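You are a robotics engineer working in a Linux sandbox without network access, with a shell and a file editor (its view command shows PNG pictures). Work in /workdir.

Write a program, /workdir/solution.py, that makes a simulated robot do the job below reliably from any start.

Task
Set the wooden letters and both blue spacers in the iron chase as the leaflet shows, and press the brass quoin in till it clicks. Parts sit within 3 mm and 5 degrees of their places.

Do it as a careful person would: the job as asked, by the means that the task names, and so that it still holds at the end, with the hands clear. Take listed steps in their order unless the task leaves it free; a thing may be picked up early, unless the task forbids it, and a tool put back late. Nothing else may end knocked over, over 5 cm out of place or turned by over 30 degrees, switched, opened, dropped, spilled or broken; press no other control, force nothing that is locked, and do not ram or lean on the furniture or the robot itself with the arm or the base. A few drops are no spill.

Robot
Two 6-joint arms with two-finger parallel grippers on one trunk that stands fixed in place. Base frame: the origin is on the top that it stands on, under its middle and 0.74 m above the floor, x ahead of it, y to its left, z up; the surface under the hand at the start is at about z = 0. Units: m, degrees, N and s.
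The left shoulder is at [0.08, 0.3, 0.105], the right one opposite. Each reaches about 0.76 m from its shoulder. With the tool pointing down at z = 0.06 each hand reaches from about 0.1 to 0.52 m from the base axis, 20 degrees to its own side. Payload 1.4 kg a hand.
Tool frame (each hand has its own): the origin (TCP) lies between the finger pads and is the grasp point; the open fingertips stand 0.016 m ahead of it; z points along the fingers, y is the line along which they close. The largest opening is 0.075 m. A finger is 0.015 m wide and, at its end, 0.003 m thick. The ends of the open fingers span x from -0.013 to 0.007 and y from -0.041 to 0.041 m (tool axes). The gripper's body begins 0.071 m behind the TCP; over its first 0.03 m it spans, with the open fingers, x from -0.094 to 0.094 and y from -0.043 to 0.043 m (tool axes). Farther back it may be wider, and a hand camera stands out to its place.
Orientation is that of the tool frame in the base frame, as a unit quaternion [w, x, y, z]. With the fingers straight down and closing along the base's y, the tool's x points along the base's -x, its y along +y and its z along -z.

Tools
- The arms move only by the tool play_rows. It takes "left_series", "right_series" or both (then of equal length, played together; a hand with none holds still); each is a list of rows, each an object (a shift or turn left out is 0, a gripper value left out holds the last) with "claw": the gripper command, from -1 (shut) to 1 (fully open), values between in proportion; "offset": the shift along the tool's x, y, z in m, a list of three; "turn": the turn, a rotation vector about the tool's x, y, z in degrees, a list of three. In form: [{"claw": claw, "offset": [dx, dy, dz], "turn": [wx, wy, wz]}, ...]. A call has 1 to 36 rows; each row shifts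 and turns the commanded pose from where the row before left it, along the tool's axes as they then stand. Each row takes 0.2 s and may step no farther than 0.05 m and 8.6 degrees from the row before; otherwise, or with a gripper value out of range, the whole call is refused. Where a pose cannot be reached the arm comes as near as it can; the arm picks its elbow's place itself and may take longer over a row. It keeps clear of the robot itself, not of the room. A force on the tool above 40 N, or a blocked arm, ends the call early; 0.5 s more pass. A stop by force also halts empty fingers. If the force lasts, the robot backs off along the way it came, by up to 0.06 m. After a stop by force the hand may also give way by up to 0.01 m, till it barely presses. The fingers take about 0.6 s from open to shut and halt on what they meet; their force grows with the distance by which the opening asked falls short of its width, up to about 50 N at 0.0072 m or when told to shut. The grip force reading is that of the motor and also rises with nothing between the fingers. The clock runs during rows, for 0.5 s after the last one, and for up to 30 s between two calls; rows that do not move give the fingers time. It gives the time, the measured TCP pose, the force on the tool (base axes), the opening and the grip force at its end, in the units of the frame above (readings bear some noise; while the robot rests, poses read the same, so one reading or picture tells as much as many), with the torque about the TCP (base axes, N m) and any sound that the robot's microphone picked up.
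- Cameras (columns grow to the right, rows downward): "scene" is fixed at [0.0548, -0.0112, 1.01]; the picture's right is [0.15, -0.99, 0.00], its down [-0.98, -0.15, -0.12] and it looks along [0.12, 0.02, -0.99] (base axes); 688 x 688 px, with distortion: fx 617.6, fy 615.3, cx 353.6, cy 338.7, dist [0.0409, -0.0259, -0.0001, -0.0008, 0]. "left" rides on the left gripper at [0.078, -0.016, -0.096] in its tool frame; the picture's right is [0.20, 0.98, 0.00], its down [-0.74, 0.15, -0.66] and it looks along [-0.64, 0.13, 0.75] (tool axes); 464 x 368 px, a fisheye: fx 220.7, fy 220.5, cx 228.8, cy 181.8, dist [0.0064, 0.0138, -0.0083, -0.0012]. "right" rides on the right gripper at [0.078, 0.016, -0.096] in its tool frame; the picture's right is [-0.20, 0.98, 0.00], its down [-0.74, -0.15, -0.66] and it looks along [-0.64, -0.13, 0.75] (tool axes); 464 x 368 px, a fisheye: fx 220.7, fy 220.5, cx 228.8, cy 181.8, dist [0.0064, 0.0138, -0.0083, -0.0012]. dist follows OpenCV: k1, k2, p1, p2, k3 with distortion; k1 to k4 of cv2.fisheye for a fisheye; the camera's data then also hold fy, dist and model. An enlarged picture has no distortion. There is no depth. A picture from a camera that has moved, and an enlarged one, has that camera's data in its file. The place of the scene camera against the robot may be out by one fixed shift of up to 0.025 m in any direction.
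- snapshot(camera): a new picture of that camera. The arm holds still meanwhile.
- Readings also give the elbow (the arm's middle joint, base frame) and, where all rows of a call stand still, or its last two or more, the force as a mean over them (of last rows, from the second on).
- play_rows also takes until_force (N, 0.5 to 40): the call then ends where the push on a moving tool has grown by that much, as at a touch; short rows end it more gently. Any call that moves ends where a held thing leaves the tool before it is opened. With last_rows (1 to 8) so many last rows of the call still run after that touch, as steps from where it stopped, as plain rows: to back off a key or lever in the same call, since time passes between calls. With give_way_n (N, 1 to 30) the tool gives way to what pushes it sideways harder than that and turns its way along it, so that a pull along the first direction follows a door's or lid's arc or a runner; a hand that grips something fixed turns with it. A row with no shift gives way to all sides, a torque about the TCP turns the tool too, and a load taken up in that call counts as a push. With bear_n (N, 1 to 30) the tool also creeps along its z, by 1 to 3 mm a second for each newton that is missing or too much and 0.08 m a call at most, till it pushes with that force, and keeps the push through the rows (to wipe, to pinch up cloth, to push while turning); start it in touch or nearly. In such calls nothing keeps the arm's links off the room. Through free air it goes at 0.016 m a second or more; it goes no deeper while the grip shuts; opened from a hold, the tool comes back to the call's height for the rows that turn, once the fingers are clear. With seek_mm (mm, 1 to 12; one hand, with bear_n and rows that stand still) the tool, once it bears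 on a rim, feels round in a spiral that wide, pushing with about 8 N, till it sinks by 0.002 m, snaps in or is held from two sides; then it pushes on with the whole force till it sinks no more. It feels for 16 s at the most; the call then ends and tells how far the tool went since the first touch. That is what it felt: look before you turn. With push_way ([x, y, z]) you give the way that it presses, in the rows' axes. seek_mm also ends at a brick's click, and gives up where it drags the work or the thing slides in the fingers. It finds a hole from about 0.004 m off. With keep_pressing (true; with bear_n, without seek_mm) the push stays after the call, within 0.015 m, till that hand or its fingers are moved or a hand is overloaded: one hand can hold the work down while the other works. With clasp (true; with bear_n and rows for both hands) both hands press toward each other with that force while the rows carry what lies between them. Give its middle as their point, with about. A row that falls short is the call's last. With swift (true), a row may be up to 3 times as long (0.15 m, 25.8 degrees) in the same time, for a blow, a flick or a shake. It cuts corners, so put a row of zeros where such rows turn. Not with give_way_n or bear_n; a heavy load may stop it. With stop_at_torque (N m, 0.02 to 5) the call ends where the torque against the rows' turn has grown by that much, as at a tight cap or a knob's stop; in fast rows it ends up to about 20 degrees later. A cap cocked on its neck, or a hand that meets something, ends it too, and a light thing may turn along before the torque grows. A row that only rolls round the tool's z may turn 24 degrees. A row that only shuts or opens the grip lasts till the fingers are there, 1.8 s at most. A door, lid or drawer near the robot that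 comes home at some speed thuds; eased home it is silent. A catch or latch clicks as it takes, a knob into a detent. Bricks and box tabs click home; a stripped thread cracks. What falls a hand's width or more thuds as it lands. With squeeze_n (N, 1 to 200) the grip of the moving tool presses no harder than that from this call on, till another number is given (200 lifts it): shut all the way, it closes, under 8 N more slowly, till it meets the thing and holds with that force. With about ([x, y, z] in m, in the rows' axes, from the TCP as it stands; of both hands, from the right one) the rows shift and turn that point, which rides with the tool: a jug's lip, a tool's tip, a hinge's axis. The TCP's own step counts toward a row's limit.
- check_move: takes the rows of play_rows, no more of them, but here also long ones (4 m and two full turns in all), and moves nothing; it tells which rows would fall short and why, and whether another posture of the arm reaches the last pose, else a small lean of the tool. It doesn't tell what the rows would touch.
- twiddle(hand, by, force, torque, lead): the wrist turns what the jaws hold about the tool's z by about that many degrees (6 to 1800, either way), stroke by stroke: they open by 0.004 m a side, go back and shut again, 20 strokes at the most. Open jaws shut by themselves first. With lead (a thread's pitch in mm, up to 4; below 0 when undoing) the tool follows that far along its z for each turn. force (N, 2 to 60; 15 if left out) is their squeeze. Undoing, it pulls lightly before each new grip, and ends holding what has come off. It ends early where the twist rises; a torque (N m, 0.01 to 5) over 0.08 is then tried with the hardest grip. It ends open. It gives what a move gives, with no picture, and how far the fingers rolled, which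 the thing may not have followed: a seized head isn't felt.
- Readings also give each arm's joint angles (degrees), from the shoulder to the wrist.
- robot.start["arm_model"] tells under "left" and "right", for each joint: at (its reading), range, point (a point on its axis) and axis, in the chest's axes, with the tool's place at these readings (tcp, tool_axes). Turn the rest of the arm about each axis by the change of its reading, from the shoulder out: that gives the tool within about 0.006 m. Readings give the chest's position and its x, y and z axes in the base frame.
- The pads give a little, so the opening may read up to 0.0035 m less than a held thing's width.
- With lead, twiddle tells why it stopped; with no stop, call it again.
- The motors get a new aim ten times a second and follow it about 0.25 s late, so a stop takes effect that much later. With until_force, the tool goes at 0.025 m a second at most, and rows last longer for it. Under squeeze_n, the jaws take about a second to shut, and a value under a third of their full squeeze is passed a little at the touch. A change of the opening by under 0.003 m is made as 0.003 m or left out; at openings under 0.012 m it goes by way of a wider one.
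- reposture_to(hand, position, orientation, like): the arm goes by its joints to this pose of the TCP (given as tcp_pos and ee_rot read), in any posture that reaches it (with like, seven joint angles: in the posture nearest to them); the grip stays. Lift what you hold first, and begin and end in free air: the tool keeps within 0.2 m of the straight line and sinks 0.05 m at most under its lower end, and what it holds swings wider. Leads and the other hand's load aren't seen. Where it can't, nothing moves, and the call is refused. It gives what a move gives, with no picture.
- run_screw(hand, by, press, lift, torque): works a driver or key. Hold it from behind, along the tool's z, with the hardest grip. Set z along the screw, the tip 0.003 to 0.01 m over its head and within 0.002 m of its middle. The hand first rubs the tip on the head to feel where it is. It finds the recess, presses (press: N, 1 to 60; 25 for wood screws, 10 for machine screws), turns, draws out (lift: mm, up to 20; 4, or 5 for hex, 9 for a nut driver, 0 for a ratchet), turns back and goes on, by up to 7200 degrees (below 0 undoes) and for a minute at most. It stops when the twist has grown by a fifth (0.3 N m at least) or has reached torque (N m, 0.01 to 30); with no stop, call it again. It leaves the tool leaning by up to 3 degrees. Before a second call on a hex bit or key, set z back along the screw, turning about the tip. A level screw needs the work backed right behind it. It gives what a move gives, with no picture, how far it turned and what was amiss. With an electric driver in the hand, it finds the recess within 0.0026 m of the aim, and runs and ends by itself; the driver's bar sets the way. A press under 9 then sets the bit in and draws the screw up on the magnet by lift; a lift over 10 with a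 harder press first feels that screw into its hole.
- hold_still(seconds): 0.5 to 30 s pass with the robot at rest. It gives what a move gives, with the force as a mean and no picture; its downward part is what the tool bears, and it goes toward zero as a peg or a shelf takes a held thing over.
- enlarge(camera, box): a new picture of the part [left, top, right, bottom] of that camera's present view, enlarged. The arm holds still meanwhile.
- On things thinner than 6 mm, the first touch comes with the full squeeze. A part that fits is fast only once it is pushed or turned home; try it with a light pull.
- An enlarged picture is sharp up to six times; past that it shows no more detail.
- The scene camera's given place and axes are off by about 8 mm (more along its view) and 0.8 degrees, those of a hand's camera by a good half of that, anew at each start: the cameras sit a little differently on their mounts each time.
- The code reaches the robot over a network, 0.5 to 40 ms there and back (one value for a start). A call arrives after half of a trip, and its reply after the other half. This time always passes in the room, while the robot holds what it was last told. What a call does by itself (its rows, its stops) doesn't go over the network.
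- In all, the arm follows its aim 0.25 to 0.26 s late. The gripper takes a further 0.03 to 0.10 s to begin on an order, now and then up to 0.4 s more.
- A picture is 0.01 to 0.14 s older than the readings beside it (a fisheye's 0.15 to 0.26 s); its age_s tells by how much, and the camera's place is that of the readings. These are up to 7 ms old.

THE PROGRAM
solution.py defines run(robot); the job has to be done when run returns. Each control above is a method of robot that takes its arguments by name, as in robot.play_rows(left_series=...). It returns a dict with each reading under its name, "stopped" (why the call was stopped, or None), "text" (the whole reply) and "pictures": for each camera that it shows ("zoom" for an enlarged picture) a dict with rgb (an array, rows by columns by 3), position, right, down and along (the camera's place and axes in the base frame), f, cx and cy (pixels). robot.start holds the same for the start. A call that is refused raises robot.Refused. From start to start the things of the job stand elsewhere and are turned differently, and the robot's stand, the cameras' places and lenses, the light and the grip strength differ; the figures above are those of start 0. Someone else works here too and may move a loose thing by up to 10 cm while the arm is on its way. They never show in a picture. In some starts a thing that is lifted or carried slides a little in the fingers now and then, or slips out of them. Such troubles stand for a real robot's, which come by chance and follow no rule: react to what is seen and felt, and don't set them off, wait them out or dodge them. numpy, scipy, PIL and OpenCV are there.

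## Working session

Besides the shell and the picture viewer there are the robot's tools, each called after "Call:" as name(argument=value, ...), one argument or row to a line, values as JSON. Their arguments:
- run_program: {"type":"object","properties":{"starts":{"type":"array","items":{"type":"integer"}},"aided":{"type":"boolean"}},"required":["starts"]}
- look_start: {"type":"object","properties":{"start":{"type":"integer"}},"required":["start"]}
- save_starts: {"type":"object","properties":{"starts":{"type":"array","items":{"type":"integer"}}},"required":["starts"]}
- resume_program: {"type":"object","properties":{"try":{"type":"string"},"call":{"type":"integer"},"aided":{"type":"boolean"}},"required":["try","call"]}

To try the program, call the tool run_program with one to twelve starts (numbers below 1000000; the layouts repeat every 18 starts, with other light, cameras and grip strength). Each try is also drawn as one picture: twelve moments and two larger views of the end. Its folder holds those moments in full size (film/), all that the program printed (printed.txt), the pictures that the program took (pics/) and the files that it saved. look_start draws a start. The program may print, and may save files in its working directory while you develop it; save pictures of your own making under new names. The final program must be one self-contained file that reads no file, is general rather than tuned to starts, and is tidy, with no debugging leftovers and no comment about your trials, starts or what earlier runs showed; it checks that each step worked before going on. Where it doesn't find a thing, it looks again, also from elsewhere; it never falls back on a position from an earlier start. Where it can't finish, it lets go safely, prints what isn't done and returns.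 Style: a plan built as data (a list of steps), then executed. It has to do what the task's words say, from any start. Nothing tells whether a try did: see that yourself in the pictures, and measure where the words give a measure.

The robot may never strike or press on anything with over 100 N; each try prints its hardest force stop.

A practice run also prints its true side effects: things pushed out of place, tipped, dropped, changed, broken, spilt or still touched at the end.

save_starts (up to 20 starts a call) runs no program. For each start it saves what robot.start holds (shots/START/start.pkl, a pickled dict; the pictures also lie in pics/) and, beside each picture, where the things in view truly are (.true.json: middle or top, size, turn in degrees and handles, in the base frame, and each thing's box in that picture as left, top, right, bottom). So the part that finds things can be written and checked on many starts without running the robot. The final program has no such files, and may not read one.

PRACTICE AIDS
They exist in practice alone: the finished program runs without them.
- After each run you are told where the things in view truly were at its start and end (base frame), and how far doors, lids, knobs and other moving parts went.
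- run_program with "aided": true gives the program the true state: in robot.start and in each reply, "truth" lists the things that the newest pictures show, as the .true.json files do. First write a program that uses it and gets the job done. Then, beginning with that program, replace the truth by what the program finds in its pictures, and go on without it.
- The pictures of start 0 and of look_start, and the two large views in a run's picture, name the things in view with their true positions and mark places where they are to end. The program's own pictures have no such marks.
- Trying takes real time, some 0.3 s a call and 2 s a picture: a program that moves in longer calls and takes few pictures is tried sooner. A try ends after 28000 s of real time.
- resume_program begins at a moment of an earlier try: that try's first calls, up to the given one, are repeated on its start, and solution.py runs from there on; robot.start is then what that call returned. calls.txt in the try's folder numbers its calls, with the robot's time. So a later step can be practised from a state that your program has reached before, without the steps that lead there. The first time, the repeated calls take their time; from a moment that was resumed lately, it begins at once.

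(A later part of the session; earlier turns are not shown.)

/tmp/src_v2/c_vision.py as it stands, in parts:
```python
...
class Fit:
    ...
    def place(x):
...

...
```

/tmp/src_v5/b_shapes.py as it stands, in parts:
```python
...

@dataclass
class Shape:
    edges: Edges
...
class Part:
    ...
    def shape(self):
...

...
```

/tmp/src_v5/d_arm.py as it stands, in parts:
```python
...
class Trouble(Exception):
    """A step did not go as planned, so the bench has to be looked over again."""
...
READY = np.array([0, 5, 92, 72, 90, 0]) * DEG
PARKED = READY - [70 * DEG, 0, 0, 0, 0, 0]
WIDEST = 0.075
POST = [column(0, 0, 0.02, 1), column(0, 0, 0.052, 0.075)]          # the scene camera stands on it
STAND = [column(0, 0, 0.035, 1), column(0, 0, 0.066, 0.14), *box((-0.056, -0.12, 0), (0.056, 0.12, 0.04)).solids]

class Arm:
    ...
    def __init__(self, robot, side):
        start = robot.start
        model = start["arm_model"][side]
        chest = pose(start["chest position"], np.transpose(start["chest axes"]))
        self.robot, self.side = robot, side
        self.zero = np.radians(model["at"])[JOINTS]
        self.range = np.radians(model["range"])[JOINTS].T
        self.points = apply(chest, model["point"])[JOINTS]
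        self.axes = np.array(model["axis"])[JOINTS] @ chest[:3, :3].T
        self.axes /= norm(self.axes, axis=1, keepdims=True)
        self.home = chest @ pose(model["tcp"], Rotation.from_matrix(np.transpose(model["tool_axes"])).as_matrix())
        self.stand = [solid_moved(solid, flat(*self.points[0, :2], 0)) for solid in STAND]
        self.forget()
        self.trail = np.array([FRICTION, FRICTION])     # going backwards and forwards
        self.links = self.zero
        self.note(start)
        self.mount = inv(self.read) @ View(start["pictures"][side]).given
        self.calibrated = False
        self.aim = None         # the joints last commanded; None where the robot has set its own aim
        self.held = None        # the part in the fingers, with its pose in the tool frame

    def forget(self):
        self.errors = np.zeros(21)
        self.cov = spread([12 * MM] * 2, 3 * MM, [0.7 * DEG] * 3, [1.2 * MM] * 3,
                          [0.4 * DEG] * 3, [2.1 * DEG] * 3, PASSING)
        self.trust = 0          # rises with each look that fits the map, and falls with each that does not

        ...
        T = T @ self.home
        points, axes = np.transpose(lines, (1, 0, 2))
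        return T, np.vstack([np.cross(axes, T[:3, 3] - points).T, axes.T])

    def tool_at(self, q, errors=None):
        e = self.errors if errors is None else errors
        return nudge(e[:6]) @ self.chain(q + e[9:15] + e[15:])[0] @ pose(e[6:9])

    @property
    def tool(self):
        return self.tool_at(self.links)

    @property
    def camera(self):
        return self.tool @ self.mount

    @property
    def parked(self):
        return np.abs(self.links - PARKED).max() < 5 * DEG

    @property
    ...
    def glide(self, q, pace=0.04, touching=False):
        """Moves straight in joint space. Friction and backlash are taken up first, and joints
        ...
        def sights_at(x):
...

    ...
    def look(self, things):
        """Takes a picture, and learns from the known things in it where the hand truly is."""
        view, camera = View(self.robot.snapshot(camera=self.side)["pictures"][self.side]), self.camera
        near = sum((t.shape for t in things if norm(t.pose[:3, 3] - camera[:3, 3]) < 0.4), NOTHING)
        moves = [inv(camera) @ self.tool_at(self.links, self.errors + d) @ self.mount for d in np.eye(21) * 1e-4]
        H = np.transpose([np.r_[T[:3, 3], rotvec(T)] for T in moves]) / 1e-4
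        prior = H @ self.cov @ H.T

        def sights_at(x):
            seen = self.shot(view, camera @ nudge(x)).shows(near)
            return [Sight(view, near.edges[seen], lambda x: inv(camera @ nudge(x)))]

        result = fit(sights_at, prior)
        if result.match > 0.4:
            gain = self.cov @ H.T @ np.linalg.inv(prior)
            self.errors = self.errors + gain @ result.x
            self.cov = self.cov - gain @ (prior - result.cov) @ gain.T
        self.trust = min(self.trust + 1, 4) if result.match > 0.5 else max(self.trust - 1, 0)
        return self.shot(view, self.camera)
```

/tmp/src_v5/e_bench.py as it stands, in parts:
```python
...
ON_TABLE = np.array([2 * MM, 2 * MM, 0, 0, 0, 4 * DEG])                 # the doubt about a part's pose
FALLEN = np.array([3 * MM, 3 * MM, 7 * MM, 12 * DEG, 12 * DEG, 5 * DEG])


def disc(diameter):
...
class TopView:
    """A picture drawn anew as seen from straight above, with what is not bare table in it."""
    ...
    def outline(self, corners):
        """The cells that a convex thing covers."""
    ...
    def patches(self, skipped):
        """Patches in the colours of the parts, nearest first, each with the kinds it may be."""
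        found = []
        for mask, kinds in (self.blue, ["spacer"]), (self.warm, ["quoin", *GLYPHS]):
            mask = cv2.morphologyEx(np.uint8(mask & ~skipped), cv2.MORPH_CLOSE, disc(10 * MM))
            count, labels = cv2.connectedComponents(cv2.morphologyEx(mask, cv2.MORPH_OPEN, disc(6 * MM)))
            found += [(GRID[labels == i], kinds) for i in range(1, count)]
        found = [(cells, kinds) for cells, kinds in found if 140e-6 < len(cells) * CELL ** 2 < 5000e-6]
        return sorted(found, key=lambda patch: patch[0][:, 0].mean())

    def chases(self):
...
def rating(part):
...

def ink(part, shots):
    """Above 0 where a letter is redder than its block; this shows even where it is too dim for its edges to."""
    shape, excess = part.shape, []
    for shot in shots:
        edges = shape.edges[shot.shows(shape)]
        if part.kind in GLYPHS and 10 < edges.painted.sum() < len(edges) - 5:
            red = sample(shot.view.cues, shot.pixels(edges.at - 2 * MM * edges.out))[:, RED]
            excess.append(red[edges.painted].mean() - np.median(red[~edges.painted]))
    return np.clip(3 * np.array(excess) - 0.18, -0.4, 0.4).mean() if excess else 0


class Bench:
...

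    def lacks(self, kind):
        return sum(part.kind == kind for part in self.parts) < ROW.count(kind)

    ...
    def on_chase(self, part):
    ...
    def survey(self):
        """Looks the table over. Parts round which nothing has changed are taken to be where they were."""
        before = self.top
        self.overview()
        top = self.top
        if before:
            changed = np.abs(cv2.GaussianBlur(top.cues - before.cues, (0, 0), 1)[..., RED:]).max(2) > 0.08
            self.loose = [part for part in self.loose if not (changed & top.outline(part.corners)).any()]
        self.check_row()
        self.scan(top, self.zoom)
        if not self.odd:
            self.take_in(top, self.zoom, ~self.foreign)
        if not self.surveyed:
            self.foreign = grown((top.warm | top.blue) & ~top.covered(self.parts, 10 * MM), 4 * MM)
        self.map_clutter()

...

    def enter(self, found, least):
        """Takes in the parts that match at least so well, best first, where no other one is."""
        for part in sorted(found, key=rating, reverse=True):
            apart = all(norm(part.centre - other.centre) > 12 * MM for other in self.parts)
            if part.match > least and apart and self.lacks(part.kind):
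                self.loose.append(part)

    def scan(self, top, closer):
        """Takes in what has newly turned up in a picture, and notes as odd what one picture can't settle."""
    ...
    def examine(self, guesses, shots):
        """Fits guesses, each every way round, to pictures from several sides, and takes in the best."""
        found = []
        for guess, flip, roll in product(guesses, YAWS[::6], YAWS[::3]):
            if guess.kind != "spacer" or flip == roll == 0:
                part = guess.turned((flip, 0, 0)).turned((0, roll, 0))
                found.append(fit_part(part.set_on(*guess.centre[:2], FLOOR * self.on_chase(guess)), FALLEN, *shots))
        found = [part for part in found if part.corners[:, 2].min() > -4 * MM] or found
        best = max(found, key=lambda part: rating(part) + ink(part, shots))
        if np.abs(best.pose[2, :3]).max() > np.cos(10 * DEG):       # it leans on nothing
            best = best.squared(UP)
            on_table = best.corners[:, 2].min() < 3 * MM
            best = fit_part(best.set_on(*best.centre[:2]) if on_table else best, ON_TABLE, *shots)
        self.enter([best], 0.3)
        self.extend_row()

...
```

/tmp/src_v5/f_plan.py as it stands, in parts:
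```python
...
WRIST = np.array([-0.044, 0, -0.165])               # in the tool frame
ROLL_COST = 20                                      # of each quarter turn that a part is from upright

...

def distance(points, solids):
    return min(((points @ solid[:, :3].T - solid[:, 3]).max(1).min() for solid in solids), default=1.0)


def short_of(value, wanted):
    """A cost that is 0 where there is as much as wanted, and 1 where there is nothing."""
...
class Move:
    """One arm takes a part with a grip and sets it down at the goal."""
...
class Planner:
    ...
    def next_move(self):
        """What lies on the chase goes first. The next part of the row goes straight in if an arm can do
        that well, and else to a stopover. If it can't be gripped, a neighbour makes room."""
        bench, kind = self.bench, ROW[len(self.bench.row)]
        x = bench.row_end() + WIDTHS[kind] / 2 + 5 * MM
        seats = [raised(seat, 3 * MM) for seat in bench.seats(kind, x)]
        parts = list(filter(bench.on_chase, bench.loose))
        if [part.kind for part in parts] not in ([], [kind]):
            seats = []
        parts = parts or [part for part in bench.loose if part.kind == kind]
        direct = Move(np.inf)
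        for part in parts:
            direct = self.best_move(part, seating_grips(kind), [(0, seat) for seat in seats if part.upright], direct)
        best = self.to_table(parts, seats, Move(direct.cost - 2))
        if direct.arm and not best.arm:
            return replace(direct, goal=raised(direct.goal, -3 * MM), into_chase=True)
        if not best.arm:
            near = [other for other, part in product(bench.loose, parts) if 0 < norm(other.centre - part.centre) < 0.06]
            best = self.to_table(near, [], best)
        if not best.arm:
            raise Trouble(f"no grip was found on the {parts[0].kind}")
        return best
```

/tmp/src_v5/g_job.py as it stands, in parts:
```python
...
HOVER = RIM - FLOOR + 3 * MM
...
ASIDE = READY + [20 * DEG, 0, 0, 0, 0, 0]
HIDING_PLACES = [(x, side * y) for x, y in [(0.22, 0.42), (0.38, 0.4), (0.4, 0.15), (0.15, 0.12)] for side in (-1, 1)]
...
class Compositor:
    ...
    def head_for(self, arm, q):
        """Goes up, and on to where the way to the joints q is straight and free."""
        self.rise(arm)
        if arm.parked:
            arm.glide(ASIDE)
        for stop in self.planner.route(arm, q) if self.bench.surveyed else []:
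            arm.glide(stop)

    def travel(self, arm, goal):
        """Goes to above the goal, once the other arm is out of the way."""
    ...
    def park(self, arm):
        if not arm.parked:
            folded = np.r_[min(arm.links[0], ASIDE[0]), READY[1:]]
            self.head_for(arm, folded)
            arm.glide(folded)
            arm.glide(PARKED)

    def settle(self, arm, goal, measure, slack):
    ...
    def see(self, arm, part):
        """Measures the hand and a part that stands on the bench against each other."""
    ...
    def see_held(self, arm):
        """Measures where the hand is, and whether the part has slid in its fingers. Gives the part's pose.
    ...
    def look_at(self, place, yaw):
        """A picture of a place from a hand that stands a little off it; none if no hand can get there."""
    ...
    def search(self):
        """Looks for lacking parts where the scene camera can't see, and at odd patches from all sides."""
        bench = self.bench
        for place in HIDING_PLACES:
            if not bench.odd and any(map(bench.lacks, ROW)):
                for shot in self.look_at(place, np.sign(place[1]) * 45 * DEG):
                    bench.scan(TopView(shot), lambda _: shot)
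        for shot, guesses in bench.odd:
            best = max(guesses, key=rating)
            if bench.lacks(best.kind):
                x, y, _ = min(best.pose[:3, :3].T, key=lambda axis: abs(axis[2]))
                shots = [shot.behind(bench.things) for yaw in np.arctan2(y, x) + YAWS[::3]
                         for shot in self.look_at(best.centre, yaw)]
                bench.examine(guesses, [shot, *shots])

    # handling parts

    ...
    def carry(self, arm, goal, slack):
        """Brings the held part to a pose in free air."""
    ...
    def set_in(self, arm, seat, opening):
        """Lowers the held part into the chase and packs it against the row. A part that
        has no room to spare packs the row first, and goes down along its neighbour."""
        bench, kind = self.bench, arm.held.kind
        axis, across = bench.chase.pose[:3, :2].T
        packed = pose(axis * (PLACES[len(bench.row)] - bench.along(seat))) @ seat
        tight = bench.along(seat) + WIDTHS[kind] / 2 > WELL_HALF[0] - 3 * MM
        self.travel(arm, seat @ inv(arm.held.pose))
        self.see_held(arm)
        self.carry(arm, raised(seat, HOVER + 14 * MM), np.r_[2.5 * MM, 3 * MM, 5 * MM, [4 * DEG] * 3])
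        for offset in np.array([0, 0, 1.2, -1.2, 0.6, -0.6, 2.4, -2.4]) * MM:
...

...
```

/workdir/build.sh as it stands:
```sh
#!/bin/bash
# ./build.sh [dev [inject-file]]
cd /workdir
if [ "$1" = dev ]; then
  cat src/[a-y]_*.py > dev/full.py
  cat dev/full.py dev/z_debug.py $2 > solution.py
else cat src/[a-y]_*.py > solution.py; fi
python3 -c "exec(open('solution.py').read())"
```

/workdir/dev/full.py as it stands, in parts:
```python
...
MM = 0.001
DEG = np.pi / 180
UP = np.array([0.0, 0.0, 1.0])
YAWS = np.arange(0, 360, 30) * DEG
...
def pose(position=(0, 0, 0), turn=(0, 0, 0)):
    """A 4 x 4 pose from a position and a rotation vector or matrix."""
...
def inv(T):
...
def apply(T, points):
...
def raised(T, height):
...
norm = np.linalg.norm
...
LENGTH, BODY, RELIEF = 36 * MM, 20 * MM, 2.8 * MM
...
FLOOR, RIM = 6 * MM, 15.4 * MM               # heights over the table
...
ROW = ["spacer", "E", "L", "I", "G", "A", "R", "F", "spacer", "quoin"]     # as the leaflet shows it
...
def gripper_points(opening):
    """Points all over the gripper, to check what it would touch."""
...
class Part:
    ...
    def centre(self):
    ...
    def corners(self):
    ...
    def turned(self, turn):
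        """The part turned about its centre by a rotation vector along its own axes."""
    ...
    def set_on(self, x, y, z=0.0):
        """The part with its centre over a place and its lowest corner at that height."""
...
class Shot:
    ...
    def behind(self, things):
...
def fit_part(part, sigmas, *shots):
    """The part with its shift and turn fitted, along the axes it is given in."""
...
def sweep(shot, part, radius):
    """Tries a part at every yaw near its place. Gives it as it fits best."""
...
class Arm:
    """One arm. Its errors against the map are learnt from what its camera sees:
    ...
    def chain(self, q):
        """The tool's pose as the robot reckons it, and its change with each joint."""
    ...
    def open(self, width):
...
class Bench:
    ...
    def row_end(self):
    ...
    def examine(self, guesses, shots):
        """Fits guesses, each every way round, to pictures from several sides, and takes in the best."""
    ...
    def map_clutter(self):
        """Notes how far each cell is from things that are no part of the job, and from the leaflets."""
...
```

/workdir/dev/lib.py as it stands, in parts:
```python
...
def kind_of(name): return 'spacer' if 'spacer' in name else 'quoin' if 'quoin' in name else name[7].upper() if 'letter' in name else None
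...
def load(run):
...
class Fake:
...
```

```bash
cd /workdir && python3 - <<'E'
import re
def sub(f,a,b):
    s=open(f).read();assert s.count(a)==1,(f,a,s.count(a));open(f,'w').write(s.replace(a,b))
e='src/e_bench.py'
sub(e,'''FALLEN = np.array([3 * MM, 3 * MM, 7 * MM, 12 * DEG, 12 * DEG, 5 * DEG])
''','''FALLEN = np.array([3 * MM, 3 * MM, 7 * MM, 12 * DEG, 12 * DEG, 5 * DEG])
BETWEEN_PICTURES = np.array([1.2 * MM, 1.2 * MM, 0, 0, 0, 0])
''')
sub(e,'''def ink(part, shots):''','''def rated_singly(part, shots):
    """The part with the mean of its marks in each picture, as the pictures disagree a little about its place."""
    seen = [fit_part(part, BETWEEN_PICTURES, shot) for shot in shots]
    return Part(part.kind, part.pose, *np.mean([(one.match, one.paint) for one in seen], 0))


def ink(part, shots):''')
sub(e,'''        for part in sorted(found, key=rating, reverse=True):
            apart = all(norm(part.centre - other.centre) > 12 * MM for other in self.parts)
            if part.match > least and apart and self.lacks(part.kind):
''','''        for part in sorted(found, key=rating, reverse=True):
            if part.match > least and self.apart(part) and self.lacks(part.kind):
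''')
sub(e,'''    def enter(self, found, least):''','''    def apart(self, part):
        return all(norm(part.centre - other.centre) > 12 * MM for other in self.parts)

    def enter(self, found, least):''')
sub(e,'''        found = []
        for guess, flip, roll in product(guesses, YAWS[::6], YAWS[::3]):
            if guess.kind != "spacer" or flip == roll == 0:
                part = guess.turned((flip, 0, 0)).turned((0, roll, 0))
                found.append(fit_part(part.set_on(*guess.centre[:2], FLOOR * self.on_chase(guess)), FALLEN, *shots))
        found = [part for part in found if part.corners[:, 2].min() > -4 * MM] or found
        best = max(found, key=lambda part: rating(part) + ink(part, shots))
''','''        found, floor = [], FLOOR * self.on_chase(max(guesses, key=rating))
        afresh = [sweep(shots[-1], guess.set_on(*guess.centre[:2], floor), 15 * MM) for guess in guesses]
        for guess, flip, roll in product(guesses + afresh, YAWS[::6], YAWS[::3]):
            if guess.kind != "spacer" or flip == roll == 0:
                part = guess.turned((flip, 0, 0)).turned((0, roll, 0))
                found.append(fit_part(part.set_on(*guess.centre[:2], floor), FALLEN, *shots))
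        found = [part for part in found if part.corners[:, 2].min() > -4 * MM and self.apart(part)] or found
        best = max((rated_singly(part, shots) for part in found), key=lambda part: rating(part) + ink(part, shots))
''')
sub(e,'''        self.enter([best], 0.3)''','''        self.enter([rated_singly(best, shots)], 0.3)''')
sub(e,'''if not (changed & top.outline(part.corners)).any()]''','''if not (changed & top.seen & top.outline(part.corners)).any()]''')
E
grep -n "top.seen & top" src/e_bench.py | awk '{print length($0)}'
export OMP_NUM_THREADS=1 OPENBLAS_NUM_THREADS=1; time (python3 dev/t54.py new 0 & python3 dev/t54.py new 1; wait)
```

```text
120
Still running in the background as job /tmp/bash_jobs.1000/c6e7240b29b5 (pid 24977).
```

```bash
cd /workdir && python3 - <<'E'
def sub(f,a,b):
    s=open(f).read();assert s.count(a)==1,(f,a,s.count(a));open(f,'w').write(s.replace(a,b))
d='src/d_arm.py';g='src/g_job.py';p='src/f_plan.py'
sub(d,'''PARKED = READY - [70 * DEG, 0, 0, 0, 0, 0]
''','''PARKED = READY - [70 * DEG, 0, 0, 0, 0, 0]
LEANT_AWAY = np.array([-135, 30, 65, 74, 90, 0]) * DEG
UPPER_ARM = 0.26
''')
sub(d,'''        self.forget()
        self.trail''','''        self.way_out = [PARKED, LEANT_AWAY] if self.hides_bench(start["pictures"]["scene"]["position"]) else [PARKED]
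        self.forget()
        self.trail''')
sub(d,'''    def forget(self):''','''    def hides_bench(self, eye):
        """Whether the elbow of the upright arm stands between the eye and the work."""
        elbow = self.points[1] + UPPER_ARM * UP
        x, y, _ = eye + (elbow - eye) * eye[2] / (eye[2] - elbow[2])
        return x > 0.15 and abs(y) < 0.46

    def forget(self):''')
sub(d,'''np.abs(self.links - PARKED).max() < 5 * DEG''','''np.abs(self.links - self.way_out[-1]).max() < 5 * DEG''')
sub(d,'''        self.trust = min(self.trust + 1, 4) if result.match > 0.5 else max(self.trust - 1, 0)
''','''        if len(sights_at(result.x)[0].edges) > 100:
            self.trust = min(self.trust + 1, 4) if result.match > 0.5 else max(self.trust - 1, 0)
''')
sub(g,'''        if arm.parked:
            arm.glide(ASIDE)
''','''        for stop in [*arm.way_out[:-1], ASIDE] if arm.parked else []:
            arm.glide(stop)
''')
sub(g,'''            arm.glide(folded)
            arm.glide(PARKED)
''','''            for stop in folded, *arm.way_out:
                arm.glide(stop)
''')
sub(g,'''        bench, kind = self.bench, ROW[len(self.bench.row)]
        if bench.odd or all(part.kind != kind for part in bench.loose):
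            known = len(bench.parts)
            self.search()
            if len(bench.parts) > known:
                return
        if all(part.kind != kind for part in bench.loose):
            raise Trouble(f"the {kind} was not found")
        move''','''        bench, place = self.bench, len(self.bench.row)
        if bench.odd or all(part.kind != ROW[place] for part in bench.loose):
            self.search()
        if len(bench.row) > place:
            return
        move''')
sub(g,'''                bench.examine(guesses, [shot, *shots])
''','''                bench.examine(guesses, [shot, *shots])
        bench.map_clutter()
''')
sub(p,'''        direct = Move(np.inf)
''','''        if not parts:
            raise Trouble(f"the {kind} was not found")
        direct = Move(np.inf)
''')
sub(g,'''        self.travel(arm, seat @ inv(arm.held.pose))
        self.see_held(arm)
        self.carry(arm, raised(seat, HOVER + 14''','''        hand = apply(inv(bench.chase.pose) @ seat @ inv(arm.held.pose), arm.outline)
        if not tight:       # the fingers may be wider than the part
            seat = pose(axis * (bench.row_end() + GAP - hand[hand[:, 2] < FLOOR + BODY + RELIEF, 0].min())) @ seat
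        self.travel(arm, seat @ inv(arm.held.pose))
        self.see_held(arm)
        self.carry(arm, raised(seat, HOVER + 14''')
sub(p,'''WIDTHS[kind] / 2 + 5 * MM
''','''WIDTHS[kind] / 2 + GAP
''')
sub(p,'''ROLL_COST = 20 ''','''GAP = 5 * MM                                        # a part comes down this far from the row
ROLL_COST = 20 ''')
E
sed -n '/def set_in/,/def let_go/p' src/g_job.py; sed -n '/def search/,/# handling/p' src/g_job.py
```

```text
    def set_in(self, arm, seat, opening):
        """Lowers the held part into the chase and packs it against the row. A part that
        has no room to spare packs the row first, and goes down along its neighbour."""
        bench, kind = self.bench, arm.held.kind
        axis, across = bench.chase.pose[:3, :2].T
        packed = pose(axis * (PLACES[len(bench.row)] - bench.along(seat))) @ seat
        tight = bench.along(seat) + WIDTHS[kind] / 2 > WELL_HALF[0] - 3 * MM
        hand = apply(inv(bench.chase.pose) @ seat @ inv(arm.held.pose), arm.outline)
        if not tight:       # the fingers may be wider than the part
            seat = pose(axis * (bench.row_end() + GAP - hand[hand[:, 2] < FLOOR + BODY + RELIEF, 0].min())) @ seat
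        self.travel(arm, seat @ inv(arm.held.pose))
        self.see_held(arm)
        self.carry(arm, raised(seat, HOVER + 14 * MM), np.r_[2.5 * MM, 3 * MM, 5 * MM, [4 * DEG] * 3])
        for offset in np.array([0, 0, 1.2, -1.2, 0.6, -0.6, 2.4, -2.4]) * MM:
            aside = pose(across * offset)
            self.carry(arm, aside @ raised(seat, HOVER), np.r_[2.5 * MM, 0.8 * MM, 2 * MM, [1.5 * DEG] * 3])
            if tight:
                self.shove(arm, aside @ raised(packed, HOVER))
            if self.lower(arm, aside @ (pose(-axis * MM) @ packed if tight else seat))[2, 3] < RIM - 3 * MM:
                break
        else:
            raise Trouble(f"the {kind} did not go into the chase")
        if not tight:
            self.shove(arm, raised(packed, 0.7 * MM))
        x = bench.along(arm.tool @ arm.held.pose)
        self.release(arm, opening)
        bench.row.append(Part(kind, pose(axis * (x - bench.along(seat))) @ seat))

    def let_go(self, arm):
    def search(self):
        """Looks for lacking parts where the scene camera can't see, and at odd patches from all sides."""
        bench = self.bench
        for place in HIDING_PLACES:
            if not bench.odd and any(map(bench.lacks, ROW)):
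                for shot in self.look_at(place, np.sign(place[1]) * 45 * DEG):
                    bench.scan(TopView(shot), lambda _: shot)
        for shot, guesses in bench.odd:
            best = max(guesses, key=rating)
            if bench.lacks(best.kind):
                x, y, _ = min(best.pose[:3, :3].T, key=lambda axis: abs(axis[2]))
                shots = [shot.behind(bench.things) for yaw in np.arctan2(y, x) + YAWS[::3]
                         for shot in self.look_at(best.centre, yaw)]
                bench.examine(guesses, [shot, *shots])
        bench.map_clutter()

    # handling parts
```

```bash
cd /workdir && python3 - <<'E'
def sub(f,a,b):
    s=open(f).read();assert s.count(a)==1,(f,a,s.count(a));open(f,'w').write(s.replace(a,b))
d='src/d_arm.py';g='src/g_job.py';p='src/f_plan.py';e='src/e_bench.py'
s=open(g).read()
i,j=s.index('    def search(self):'),s.index('    # handling parts')
s=s[:i]+'''    def inspect(self):
        """Looks at the odd patches from all sides."""
        bench = self.bench
        for shot, guesses in bench.odd:
            best = max(guesses, key=rating)
            if bench.lacks(best.kind):
                x, y, _ = min(best.pose[:3, :3].T, key=lambda axis: abs(axis[2]))
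                shots = [shot.behind(bench.things) for yaw in np.arctan2(y, x) + YAWS[::3]
                         for shot in self.look_at(best.centre, yaw)]
                bench.examine(guesses, [shot, *shots])

    def search(self):
        """Clears up odd patches, and seeks a missing part where the scene camera can't see."""
        self.inspect()
        for place in HIDING_PLACES:
            for shot in self.look_at(place, np.sign(place[1]) * 45 * DEG) if self.bench.next_is_missing else []:
                self.bench.scan(TopView(shot), lambda _: shot)
                self.inspect()
        self.bench.map_clutter()

'''+s[j:]
open(g,'w').write(s)
sub(g,'''        bench, place = self.bench, len(self.bench.row)
        if bench.odd or all(part.kind != ROW[place] for part in bench.loose):
            self.search()
        if len(bench.row) > place:
''','''        filled = len(self.bench.row)
        self.search()
        if len(self.bench.row) > filled:
''')
sub(e,'''    def lacks(self, kind):''','''    @property
    def next_is_missing(self):
        return len(self.row) < len(ROW) and all(part.kind != ROW[len(self.row)] for part in self.loose)

    def lacks(self, kind):''')
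E
ls /tmp/*.pkl
```

```text
/tmp/exams_026_start12.pkl
/tmp/exams_026_start2.pkl
/tmp/held.pkl
/tmp/new1.pkl
/tmp/old0.pkl
/tmp/old1.pkl
```

```bash
cd /workdir && cat > dev/t55.py <<'E'
exec(open('dev/lib.py').read())
L=lambda n:pickle.load(open(f'/tmp/{n}0.pkl','rb'))|pickle.load(open(f'/tmp/{n}1.pkl','rb'))
A,B=L(sys.argv[1]),L(sys.argv[2])
def ok(r):
    if not r['g']:return 'none'
    if not r['tr']:return '?'
    tilt=np.degrees(np.arccos(np.clip(r['g'][1][2,2],-1,1)));tt=r['tr']['tilt']
    if r['g'][0]=='spacer': tilt,tt=min(tilt,180-tilt),min(tt,180-tt)
    return 'ok' if kind_of(r['tr']['name'])==r['g'][0] and abs(tilt-tt)<12 and norm(r['err'][:2])<6 else 'BAD'
def desc(r):
    g=r['g'];return f"{ok(r)} "+(f"{g[0]} {g[1][2,:3].round(1)} m{g[2]:.2f} p{g[3]:.2f} e{None if r['err'] is None else r['err'].round()}" if g else '')
from collections import Counter
print(Counter(map(ok,A.values())),Counter(map(ok,B.values())),np.mean([r['dt'] for r in A.values()]),np.mean([r['dt'] for r in B.values()]),max(r['dt'] for r in B.values()))
for k in sorted(A):
    a,b=A[k],B[k]
    if ok(b)!='ok' or ok(a)!='ok' or (a['g'][0]!='spacer' and norm(a['g'][1][2,:3]-b['g'][1][2,:3])>0.3): print(f'{k[0]}:{k[1]}',a['tr'] and a['tr']['tilt'],'|',desc(a),'|',desc(b))
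E
python3 dev/t55.py old new
```

```text
Counter({'ok': 135, 'BAD': 16, 'none': 15, '?': 2}) Counter({'ok': 143, 'BAD': 17, 'none': 6, '?': 2}) 5.511889159184524 14.165065413386904 46.167221903999916
026_start12:5 90 | none  | none 
026_start13:2 95 | BAD L [ 0.9 -0.4 -0.3] m0.45 p0.00 e[-1.  1.  1.] | BAD L [ 0.9 -0.4 -0.3] m0.43 p-0.03 e[-0.  1.  2.]
026_start2:2 154 | ok R [ 0.5  0.1 -0.9] m0.66 p0.00 e[-0. -0.  2.] | ok R [-0.5 -0.1 -0.9] m0.66 p0.00 e[ 0. -0.  2.]
026_start9:4 90 | none  | ok R [-0.9  0.4  0. ] m0.44 p0.08 e[-1. -1.  1.]
026_start9:5 90 | ok R [-0. -1.  0.] m0.64 p0.00 e[-1. -1.  0.] | ok R [ 0.  1. -0.] m0.75 p0.00 e[-1. -1.  0.]
027_start10:0 90 | ok L [-1. -0.  0.] m0.66 p0.00 e[-0. -1. -0.] | ok L [ 1.  0. -0.] m0.69 p0.00 e[-0. -1. -0.]
027_start15:0 90 | BAD spacer [-0.  -0.3  1. ] m0.81 p0.00 e[-2. -0.  0.] | BAD spacer [-0.  -0.3  1. ] m0.76 p0.00 e[-2. -0.  0.]
027_start2:2 155 | ok R [ 0.   0.2 -1. ] m0.64 p0.00 e[-0. -0.  0.] | ok R [-0.  -0.2 -1. ] m0.64 p0.00 e[-0. -0.  0.]
027_start2:4 90 | BAD F [ 1.   0.  -0.2] m0.47 p-0.18 e[-0.  1.  1.] | ok F [ 1.  -0.  -0.2] m0.58 p-0.03 e[-1.  0.  1.]
027_start2:5 90 | BAD F [ 1.   0.  -0.2] m0.61 p-0.21 e[-1. -1.  1.] | BAD F [ 1.   0.  -0.2] m0.69 p-0.03 e[-1. -1.  1.]
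027_start2:6 90 | BAD F [ 1.  -0.  -0.2] m0.64 p-0.24 e[-2. -1.  0.] | BAD F [ 1.  -0.  -0.2] m0.71 p-0.03 e[-2. -1.  0.]
027_start2:7 90 | BAD F [ 1.   0.  -0.2] m0.61 p-0.25 e[-1. -0.  0.] | BAD F [ 1.   0.  -0.2] m0.71 p-0.04 e[-1. -0.  0.]
027_start4:1 90 | ok E [-0.9  0.3  0.1] m0.43 p-0.37 e[-0.  0.  2.] | ok E [ 0.9 -0.3  0. ] m0.59 p0.03 e[-0. -0.  2.]
027_start4:2 90 | ok E [-0.9  0.3  0.1] m0.42 p-0.37 e[-0.  0.  2.] | ok E [ 0.9 -0.3  0. ] m0.59 p0.04 e[-0. -0.  1.]
027_start5:0 90 | ok E [-1. -0.  0.] m0.78 p0.00 e[-2.  0. -0.] | ok E [1. 0. 0.] m0.84 p0.00 e[-2.  0. -0.]
027_start5:4 28 | ok quoin [ 0.  -0.5  0.9] m0.79 p0.41 e[ 1.  0. -0.] | ok quoin [-0.   0.5  0.9] m0.80 p0.37 e[ 1.  0. -0.]
027_start7:0 90 | ok I [1. 0. 0.] m0.72 p0.37 e[ 0.  1. -0.] | ok I [-1.  0. -0.] m0.78 p0.07 e[ 0.  1. -0.]
028_start10:0 90 | ok L [-1. -0.  0.] m0.66 p0.00 e[-1. -0. -0.] | ok L [ 1. -0.  0.] m0.66 p0.00 e[-1. -0. -0.]
028_start10:1 180 | BAD L [-1.  0. -0.] m0.60 p0.00 e[ 2. -1. -2.] | BAD L [-1. -0. -0.] m0.86 p0.00 e[ 2. -1. -2.]
028_start10:2 90 | ok L [-1.  -0.  -0.2] m0.67 p0.00 e[ 1.  0. -1.] | ok L [-1.  -0.   0.2] m0.65 p-0.04 e[-1. -1. -0.]
028_start11:2 90 | none  | none 
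028_start11:4 180 | BAD E [-1.  0. -0.] m0.50 p0.00 e[-2. -2. -1.] | BAD E [1. 0. 0.] m0.79 p0.00 e[-2. -2. -1.]
028_start11:7 None | ? E [-0. -0. -1.] m0.83 p0.00 eNone | ? E [-0.  0. -1.] m0.90 p0.00 eNone
028_start11:8 None | ? E [-0. -0. -1.] m0.85 p0.00 eNone | ? E [-0.  0. -1.] m0.91 p0.00 eNone
028_start14:3 90 | ok E [-1.   0.1 -0.2] m0.60 p0.00 e[-1. -1.  1.] | ok E [ 1.  -0.1 -0.2] m0.58 p0.00 e[-1. -1.  2.]
028_start14:4 90 | ok E [-1.   0.  -0.2] m0.67 p-0.13 e[ 0. -1. -1.] | ok E [ 1.   0.  -0.2] m0.79 p0.01 e[ 0. -1. -1.]
028_start17:2 180 | BAD E [ 1. -0. -0.] m0.60 p0.00 e[-0. -2. -1.] | BAD E [ 1. -0.  0.] m0.72 p0.00 e[-0. -2. -1.]
028_start17:5 90 | ok E [-1.  -0.  -0.2] m0.70 p-0.17 e[ 1.  1. -1.] | ok E [ 1.   0.  -0.2] m0.81 p0.01 e[ 1.  1. -1.]
028_start17:6 90 | ok E [-1.   0.  -0.2] m0.71 p-0.16 e[ 1.  1. -1.] | ok E [ 1.  -0.  -0.2] m0.79 p0.01 e[ 1.  1. -0.]
028_start5:0 90 | ok E [-0. -1. -0.] m0.58 p0.00 e[-1. -0.  2.] | ok E [-0.  1. -0.] m0.66 p0.00 e[-1. -0.  2.]
028_start5:2 180 | BAD L [ 1. -0.  0.] m0.62 p0.00 e[ 4. -2.  1.] | BAD L [-1. -0.  0.] m0.80 p0.00 e[ 4. -2.  1.]
028_start7:2 160 | ok R [ 0.  -0.2 -1. ] m0.51 p0.00 e[0. 0. 0.] | ok R [-0.   0.2 -1. ] m0.63 p0.00 e[0. 0. 0.]
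029_start11:0 90 | ok I [-1. -0. -0.] m0.73 p0.31 e[-0.  2. -0.] | ok I [ 1.  0. -0.] m0.78 p0.12 e[-0.  2. -0.]
029_start11:2 90 | ok I [-1.  0.  0.] m0.73 p0.31 e[-0.  2. -0.] | ok I [ 1.  0. -0.] m0.79 p0.12 e[-0.  2. -0.]
029_start11:6 90 | ok I [1. 0. 0.] m0.75 p0.36 e[-1. -1. -0.] | ok I [-1.  0.  0.] m0.79 p0.07 e[-1. -1. -0.]
029_start16:0 180 | BAD L [-1.  0. -0.] m0.55 p0.00 e[ 1. -0.  3.] | BAD L [-1.  0. -0.] m0.53 p0.00 e[ 1. -0.  3.]
029_start16:4 90 | BAD G [-0.  0. -1.] m0.37 p0.00 e[-1.  2. -3.] | ok G [-1. -0.  0.] m0.76 p0.00 e[ 0.  1. -0.]
029_start2:1 90 | none  | none 
029_start4:1 62 | BAD E [1. 0. 0.] m0.38 p-0.23 e[ 0.  2. -1.] | BAD E [-1.  0. -0.] m0.38 p-0.05 e[ 0.  2. -1.]
029_start4:2 180 | BAD L [-1. -0. -0.] m0.65 p0.00 e[ 1.  1. -2.] | BAD L [ 1.  0. -0.] m0.64 p0.00 e[0. 1. 1.]
029_start8:0 90 | ok I [-1.  0.  0.] m0.77 p0.38 e[ 0. -1. -0.] | ok I [1. 0. 0.] m0.81 p0.08 e[ 0. -1. -0.]
029_start8:1 90 | ok I [-1.  0.  0.] m0.85 p0.40 e[ 0.  0. -0.] | ok I [ 1.  0. -0.] m0.81 p0.08 e[ 0.  0. -0.]
032_start28:0 90 | ok I [ 1.  0. -0.] m0.69 p0.31 e[ 1.  0. -0.] | ok I [-1.  0. -0.] m0.80 p0.20 e[ 1.  0. -0.]
032_start28:1 90 | ok I [-1.  0.  0.] m0.69 p0.44 e[ 1.  0. -0.] | ok I [ 1. -0.  0.] m0.81 p0.26 e[ 1.  0. -0.]
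032_start28:2 90 | ok I [ 1. -0.  0.] m0.73 p0.26 e[-0.  1. -0.] | ok I [-1. -0.  0.] m0.78 p0.06 e[-0.  1. -0.]
034_start42:0 90 | BAD quoin [-0. -0. -1.] m0.84 p0.00 e[-2.  2.  0.] | ok quoin [-1.  0. -0.] m0.75 p-0.04 e[-2.  2.  0.]
034_start42:1 90 | ok quoin [-0.  1.  0.] m0.77 p0.22 e[-1.  2.  0.] | ok quoin [ 0. -1.  0.] m0.67 p0.03 e[-1.  2.  0.]
034_start42:2 90 | ok quoin [ 0.  1. -0.] m0.76 p0.28 e[-1.  3.  0.] | ok quoin [ 0. -1.  0.] m0.67 p0.06 e[-1.  3.  0.]
039_start102:0 90 | none  | BAD L [0. 0. 1.] m0.41 p0.03 e[-1. 10.  2.]
039_start102:1 90 | none  | BAD L [ 0. -0.  1.] m0.41 p0.04 e[-1. 10.  2.]
039_start79:1 0 | none  | none 
039_start79:2 0 | none  | none 
039_start79:3 0 | none  | ok A [-0. -0.  1.] m0.93 p0.42 e[-1. -1. -1.]
039_start79:4 None | none  | none 
039_start83:0 0 | BAD quoin [-1.  0. -0.] m0.35 p0.00 e[ 1. -0. -0.] | ok quoin [-0. -0.  1.] m0.64 p0.09 e[ 1. -0.  0.]
039_start83:1 0 | none  | ok quoin [-0.  -0.2  1. ] m0.54 p0.01 e[ 0. -2.  1.]
039_start83:2 0 | none  | ok quoin [-0.  0.  1.] m0.67 p0.08 e[ 1. -0. -0.]
039_start83:3 0 | none  | BAD quoin [ 0. -0.  1.] m0.64 p0.08 e[ 3. -5. -0.]
039_start83:4 90 | none  | BAD quoin [-0. -0. -1.] m0.64 p0.00 e[ 3. -3.  0.]
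039_start83:5 90 | none  | BAD quoin [ 0.  0. -1.] m0.55 p0.00 e[ 2. -4.  3.]
```

```bash
cd /workdir && python3 - <<'E'
def sub(f,a,b):
    s=open(f).read();assert s.count(a)==1,(f,a,s.count(a));open(f,'w').write(s.replace(a,b))
e='src/e_bench.py';p='src/f_plan.py';b='src/b_shapes.py'
dist='''def distance(points, solids):
    return min(((points @ solid[:, :3].T - solid[:, 3]).max(1).min() for solid in solids), default=1.0)


'''
sub(p,dist,'')
sub(b,'''@dataclass
class Shape:''',dist+'''@dataclass
class Shape:''')
sub(e,'''    return Part(part.kind, part.pose, *np.mean([(one.match, one.paint) for one in seen], 0))
''','''    paints = [one.paint for one in seen if one.paint]
    return Part(part.kind, part.pose, np.mean([one.match for one in seen]), np.mean(paints or 0))
''')
sub(e,'''        return all(norm(part.centre - other.centre) > 12 * MM for other in self.parts)
''','''        core = np.vstack([part.centre, part.centre + 0.65 * (part.corners - part.centre)])
        return distance(core, [solid for other in self.parts for solid in other.shape.solids]) > 0
''')
sub(e,'''        afresh = [sweep(shots[-1], guess.set_on(*guess.centre[:2], floor), 15 * MM) for guess in guesses]
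        for guess, flip, roll in product(guesses + afresh, YAWS[::6], YAWS[::3]):
            if guess.kind != "spacer" or flip == roll == 0:
                part = guess.turned((flip, 0, 0)).turned((0, roll, 0))
                found.append(fit_part(part.set_on(*guess.centre[:2], floor), FALLEN, *shots))
''','''        for guess in guesses:
            guess = guess.set_on(*guess.centre[:2], floor)
            guess = max(guess, sweep(shots[-1], guess, 15 * MM), key=lambda part: rated_singly(part, shots).match)
            for flip, roll in [(0, 0)] if guess.kind == "spacer" else product(YAWS[::6], YAWS[::3]):
                part = guess.turned((flip, 0, 0)).turned((0, roll, 0))
                found.append(fit_part(part.set_on(*guess.centre[:2], floor), FALLEN, *shots))
''')
s=open('dev/t55.py').read()
s=s.replace("norm(a['g'][1][2,:3]-b['g'][1][2,:3])>0.3","norm(a['g'][1][:3,2]-b['g'][1][:3,2])>0.5").replace("{g[1][2,:3].round(1)}","{g[1][:3,2].round(1)}")
open('dev/t55.py','w').write(s)
E
export OMP_NUM_THREADS=1 OPENBLAS_NUM_THREADS=1; time (python3 dev/t54.py new 0 & python3 dev/t54.py new 1; wait);python3 dev/t55.py old new
```

```text
Still running in the background as job /tmp/bash_jobs.1000/e6ea2cd66a02 (pid 25849).
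```

```bash
cat /tmp/bash_jobs.1000/e6ea2cd66a02/stdout
```

```text
Counter({'ok': 135, 'BAD': 16, 'none': 15, '?': 2}) Counter({'ok': 142, 'BAD': 18, 'none': 6, '?': 2}) 5.511889159184524 7.847831842696429 26.444822509000005
026_start12:5 90 | none  | none 
026_start13:2 95 | BAD L [ 0.1  0.9 -0.3] m0.45 p0.00 e[-1.  1.  1.] | BAD L [ 0.1  0.9 -0.3] m0.43 p-0.13 e[-0.  1.  2.]
026_start9:4 90 | none  | ok R [ 0.2 -1.  -0. ] m0.34 p0.03 e[ 3. -0. -2.]
027_start15:0 90 | BAD spacer [-0.3  0.   1. ] m0.81 p0.00 e[-2. -0.  0.] | BAD spacer [-0.3  0.   1. ] m0.76 p0.00 e[-2. -0.  0.]
027_start2:4 90 | BAD F [ 0.9  0.4 -0.2] m0.47 p-0.18 e[-0.  1.  1.] | BAD F [ 0.9  0.4 -0.2] m0.59 p-0.09 e[-0.  1.  1.]
027_start2:5 90 | BAD F [ 0.5  0.8 -0.2] m0.61 p-0.21 e[-1. -1.  1.] | BAD F [ 0.5  0.8 -0.2] m0.69 p-0.17 e[-1. -1.  1.]
027_start2:6 90 | BAD F [ 0.5  0.9 -0.2] m0.64 p-0.24 e[-2. -1.  0.] | BAD F [ 0.5  0.9 -0.2] m0.70 p-0.16 e[-2. -1.  0.]
027_start2:7 90 | BAD F [ 0.5  0.8 -0.2] m0.61 p-0.25 e[-1. -0.  0.] | BAD F [ 0.5  0.8 -0.2] m0.70 p-0.20 e[-1. -0.  0.]
028_start10:1 180 | BAD L [ 0.7  0.8 -0. ] m0.60 p0.00 e[ 2. -1. -2.] | BAD L [ 0.7  0.8 -0. ] m0.86 p0.00 e[ 2. -1. -2.]
028_start10:2 90 | ok L [ 0.7  0.6 -0.2] m0.67 p0.00 e[ 1.  0. -1.] | ok L [-0.7 -0.6  0.2] m0.65 p-0.09 e[-1. -1. -0.]
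028_start11:2 90 | none  | none 
028_start11:4 180 | BAD E [-0.9 -0.3 -0. ] m0.50 p0.00 e[-2. -2. -1.] | BAD E [-0.9 -0.3  0. ] m0.79 p0.00 e[-2. -2. -1.]
028_start11:7 None | ? E [-0. -0. -1.] m0.83 p0.00 eNone | ? E [-0. -0. -1.] m0.90 p0.00 eNone
028_start11:8 None | ? E [-0.  0. -1.] m0.85 p0.00 eNone | ? E [-0.  0. -1.] m0.91 p0.00 eNone
028_start17:2 180 | BAD E [-0.2 -1.  -0. ] m0.60 p0.00 e[-0. -2. -1.] | BAD E [-0.2 -1.  -0. ] m0.72 p0.00 e[-0. -2. -1.]
028_start5:2 180 | BAD L [ 0.8 -0.6  0. ] m0.62 p0.00 e[ 4. -2.  1.] | BAD L [ 0.8 -0.6  0. ] m0.80 p0.00 e[ 4. -2.  1.]
029_start16:0 180 | BAD L [ 1.   0.1 -0. ] m0.55 p0.00 e[ 1. -0.  3.] | BAD L [ 1.   0.1 -0. ] m0.53 p0.00 e[ 1. -0.  3.]
029_start16:4 90 | BAD G [-0. -0. -1.] m0.37 p0.00 e[-1.  2. -3.] | ok G [-0.9 -0.4  0. ] m0.76 p0.00 e[ 0.  1. -0.]
029_start2:1 90 | none  | none 
029_start4:1 62 | BAD E [0.6 0.8 0. ] m0.38 p-0.23 e[ 0.  2. -1.] | BAD E [ 0.6  0.8 -0. ] m0.38 p-0.21 e[ 0.  2. -1.]
029_start4:2 180 | BAD L [ 0.8  0.5 -0. ] m0.65 p0.00 e[ 1.  1. -2.] | BAD L [ 0.8  0.5 -0. ] m0.64 p0.00 e[0. 1. 1.]
034_start42:0 90 | BAD quoin [ 0. -0. -1.] m0.84 p0.00 e[-2.  2.  0.] | BAD quoin [ 0. -0. -1.] m0.80 p0.00 e[-2.  2.  0.]
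039_start102:0 90 | none  | ok L [ 0.  1. -0.] m0.58 p0.34 e[-2.  3.  3.]
039_start102:1 90 | none  | BAD L [ 0.1  1.  -0.2] m0.38 p-0.30 e[-1.  3.  4.]
039_start79:1 0 | none  | none 
039_start79:2 0 | none  | none 
039_start79:3 0 | none  | ok A [-0.  0.  1.] m0.93 p0.42 e[-1. -1. -1.]
039_start79:4 None | none  | none 
039_start83:0 0 | BAD quoin [ 0.7 -0.7 -0. ] m0.35 p0.00 e[ 1. -0. -0.] | ok quoin [-0. -0.  1.] m0.64 p0.09 e[ 1. -0.  0.]
039_start83:1 0 | none  | ok quoin [-0.2 -0.1  1. ] m0.54 p0.01 e[ 0. -2.  1.]
039_start83:2 0 | none  | ok quoin [-0. -0.  1.] m0.67 p0.08 e[ 1. -0. -0.]
039_start83:3 0 | none  | BAD quoin [0. 0. 1.] m0.64 p0.08 e[ 3. -5. -0.]
039_start83:4 90 | none  | BAD quoin [-0.  0. -1.] m0.64 p0.00 e[ 3. -3.  0.]
039_start83:5 90 | none  | BAD quoin [ 0. -0. -1.] m0.55 p0.00 e[ 2. -4.  3.]
```

```bash
cd /workdir && ./build.sh dev && python3 - <<'E'
exec(open('dev/lib.py').read())
n=0
for s in list(range(54,114)):
    f=Fake(0);f.start=pickle.load(open(f'shots/{s}/start.pkl','rb'))
    arms=[Arm(f,h) for h in('left','right')]
    if any(len(a.way_out)>1 for a in arms):print(s,[len(a.way_out) for a in arms],np.round(f.start['pictures']['scene']['position'],2))
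for a in arms:
    for q in PARKED,LEANT_AWAY: T=a.chain(q)[0];print(T[:3,3],apply(T,gripper_points(0.075))[:,2].min(),np.degrees(a.range[:,0]))
E
```

```text
58 [1, 2] [-0.08 -0.12  0.93]
66 [1, 2] [-0.11 -0.12  0.94]
71 [1, 2] [-0.11 -0.09  0.97]
77 [2, 2] [-0.21 -0.1   1.3 ]
79 [1, 2] [-0.36 -0.57  0.98]
83 [1, 2] [-0.24 -0.41  0.82]
90 [2, 2] [-0.2  -0.02  1.31]
94 [1, 2] [-0.13 -0.06  0.91]
95 [1, 2] [-0.12 -0.05  0.97]
97 [1, 2] [-0.07 -0.09  0.92]
100 [2, 2] [-0.21 -0.03  1.21]
102 [1, 2] [-0.17 -0.26  1.26]
109 [2, 1] [-0.13  0.09  0.93]
110 [1, 2] [-0.51 -0.71  1.38]
113 [1, 2] [-0.1  -0.05  0.97]
[0.16 0.58 0.15] 0.13646570213552695 [-148.  173.]
[-0.23  0.59  0.13] 0.11082842485401422 [-148.  173.]
[ 0.16 -0.58  0.15] 0.13647023326003055 [-148.  173.]
[-0.23 -0.59  0.13] 0.11084143832502641 [-148.  173.]
```

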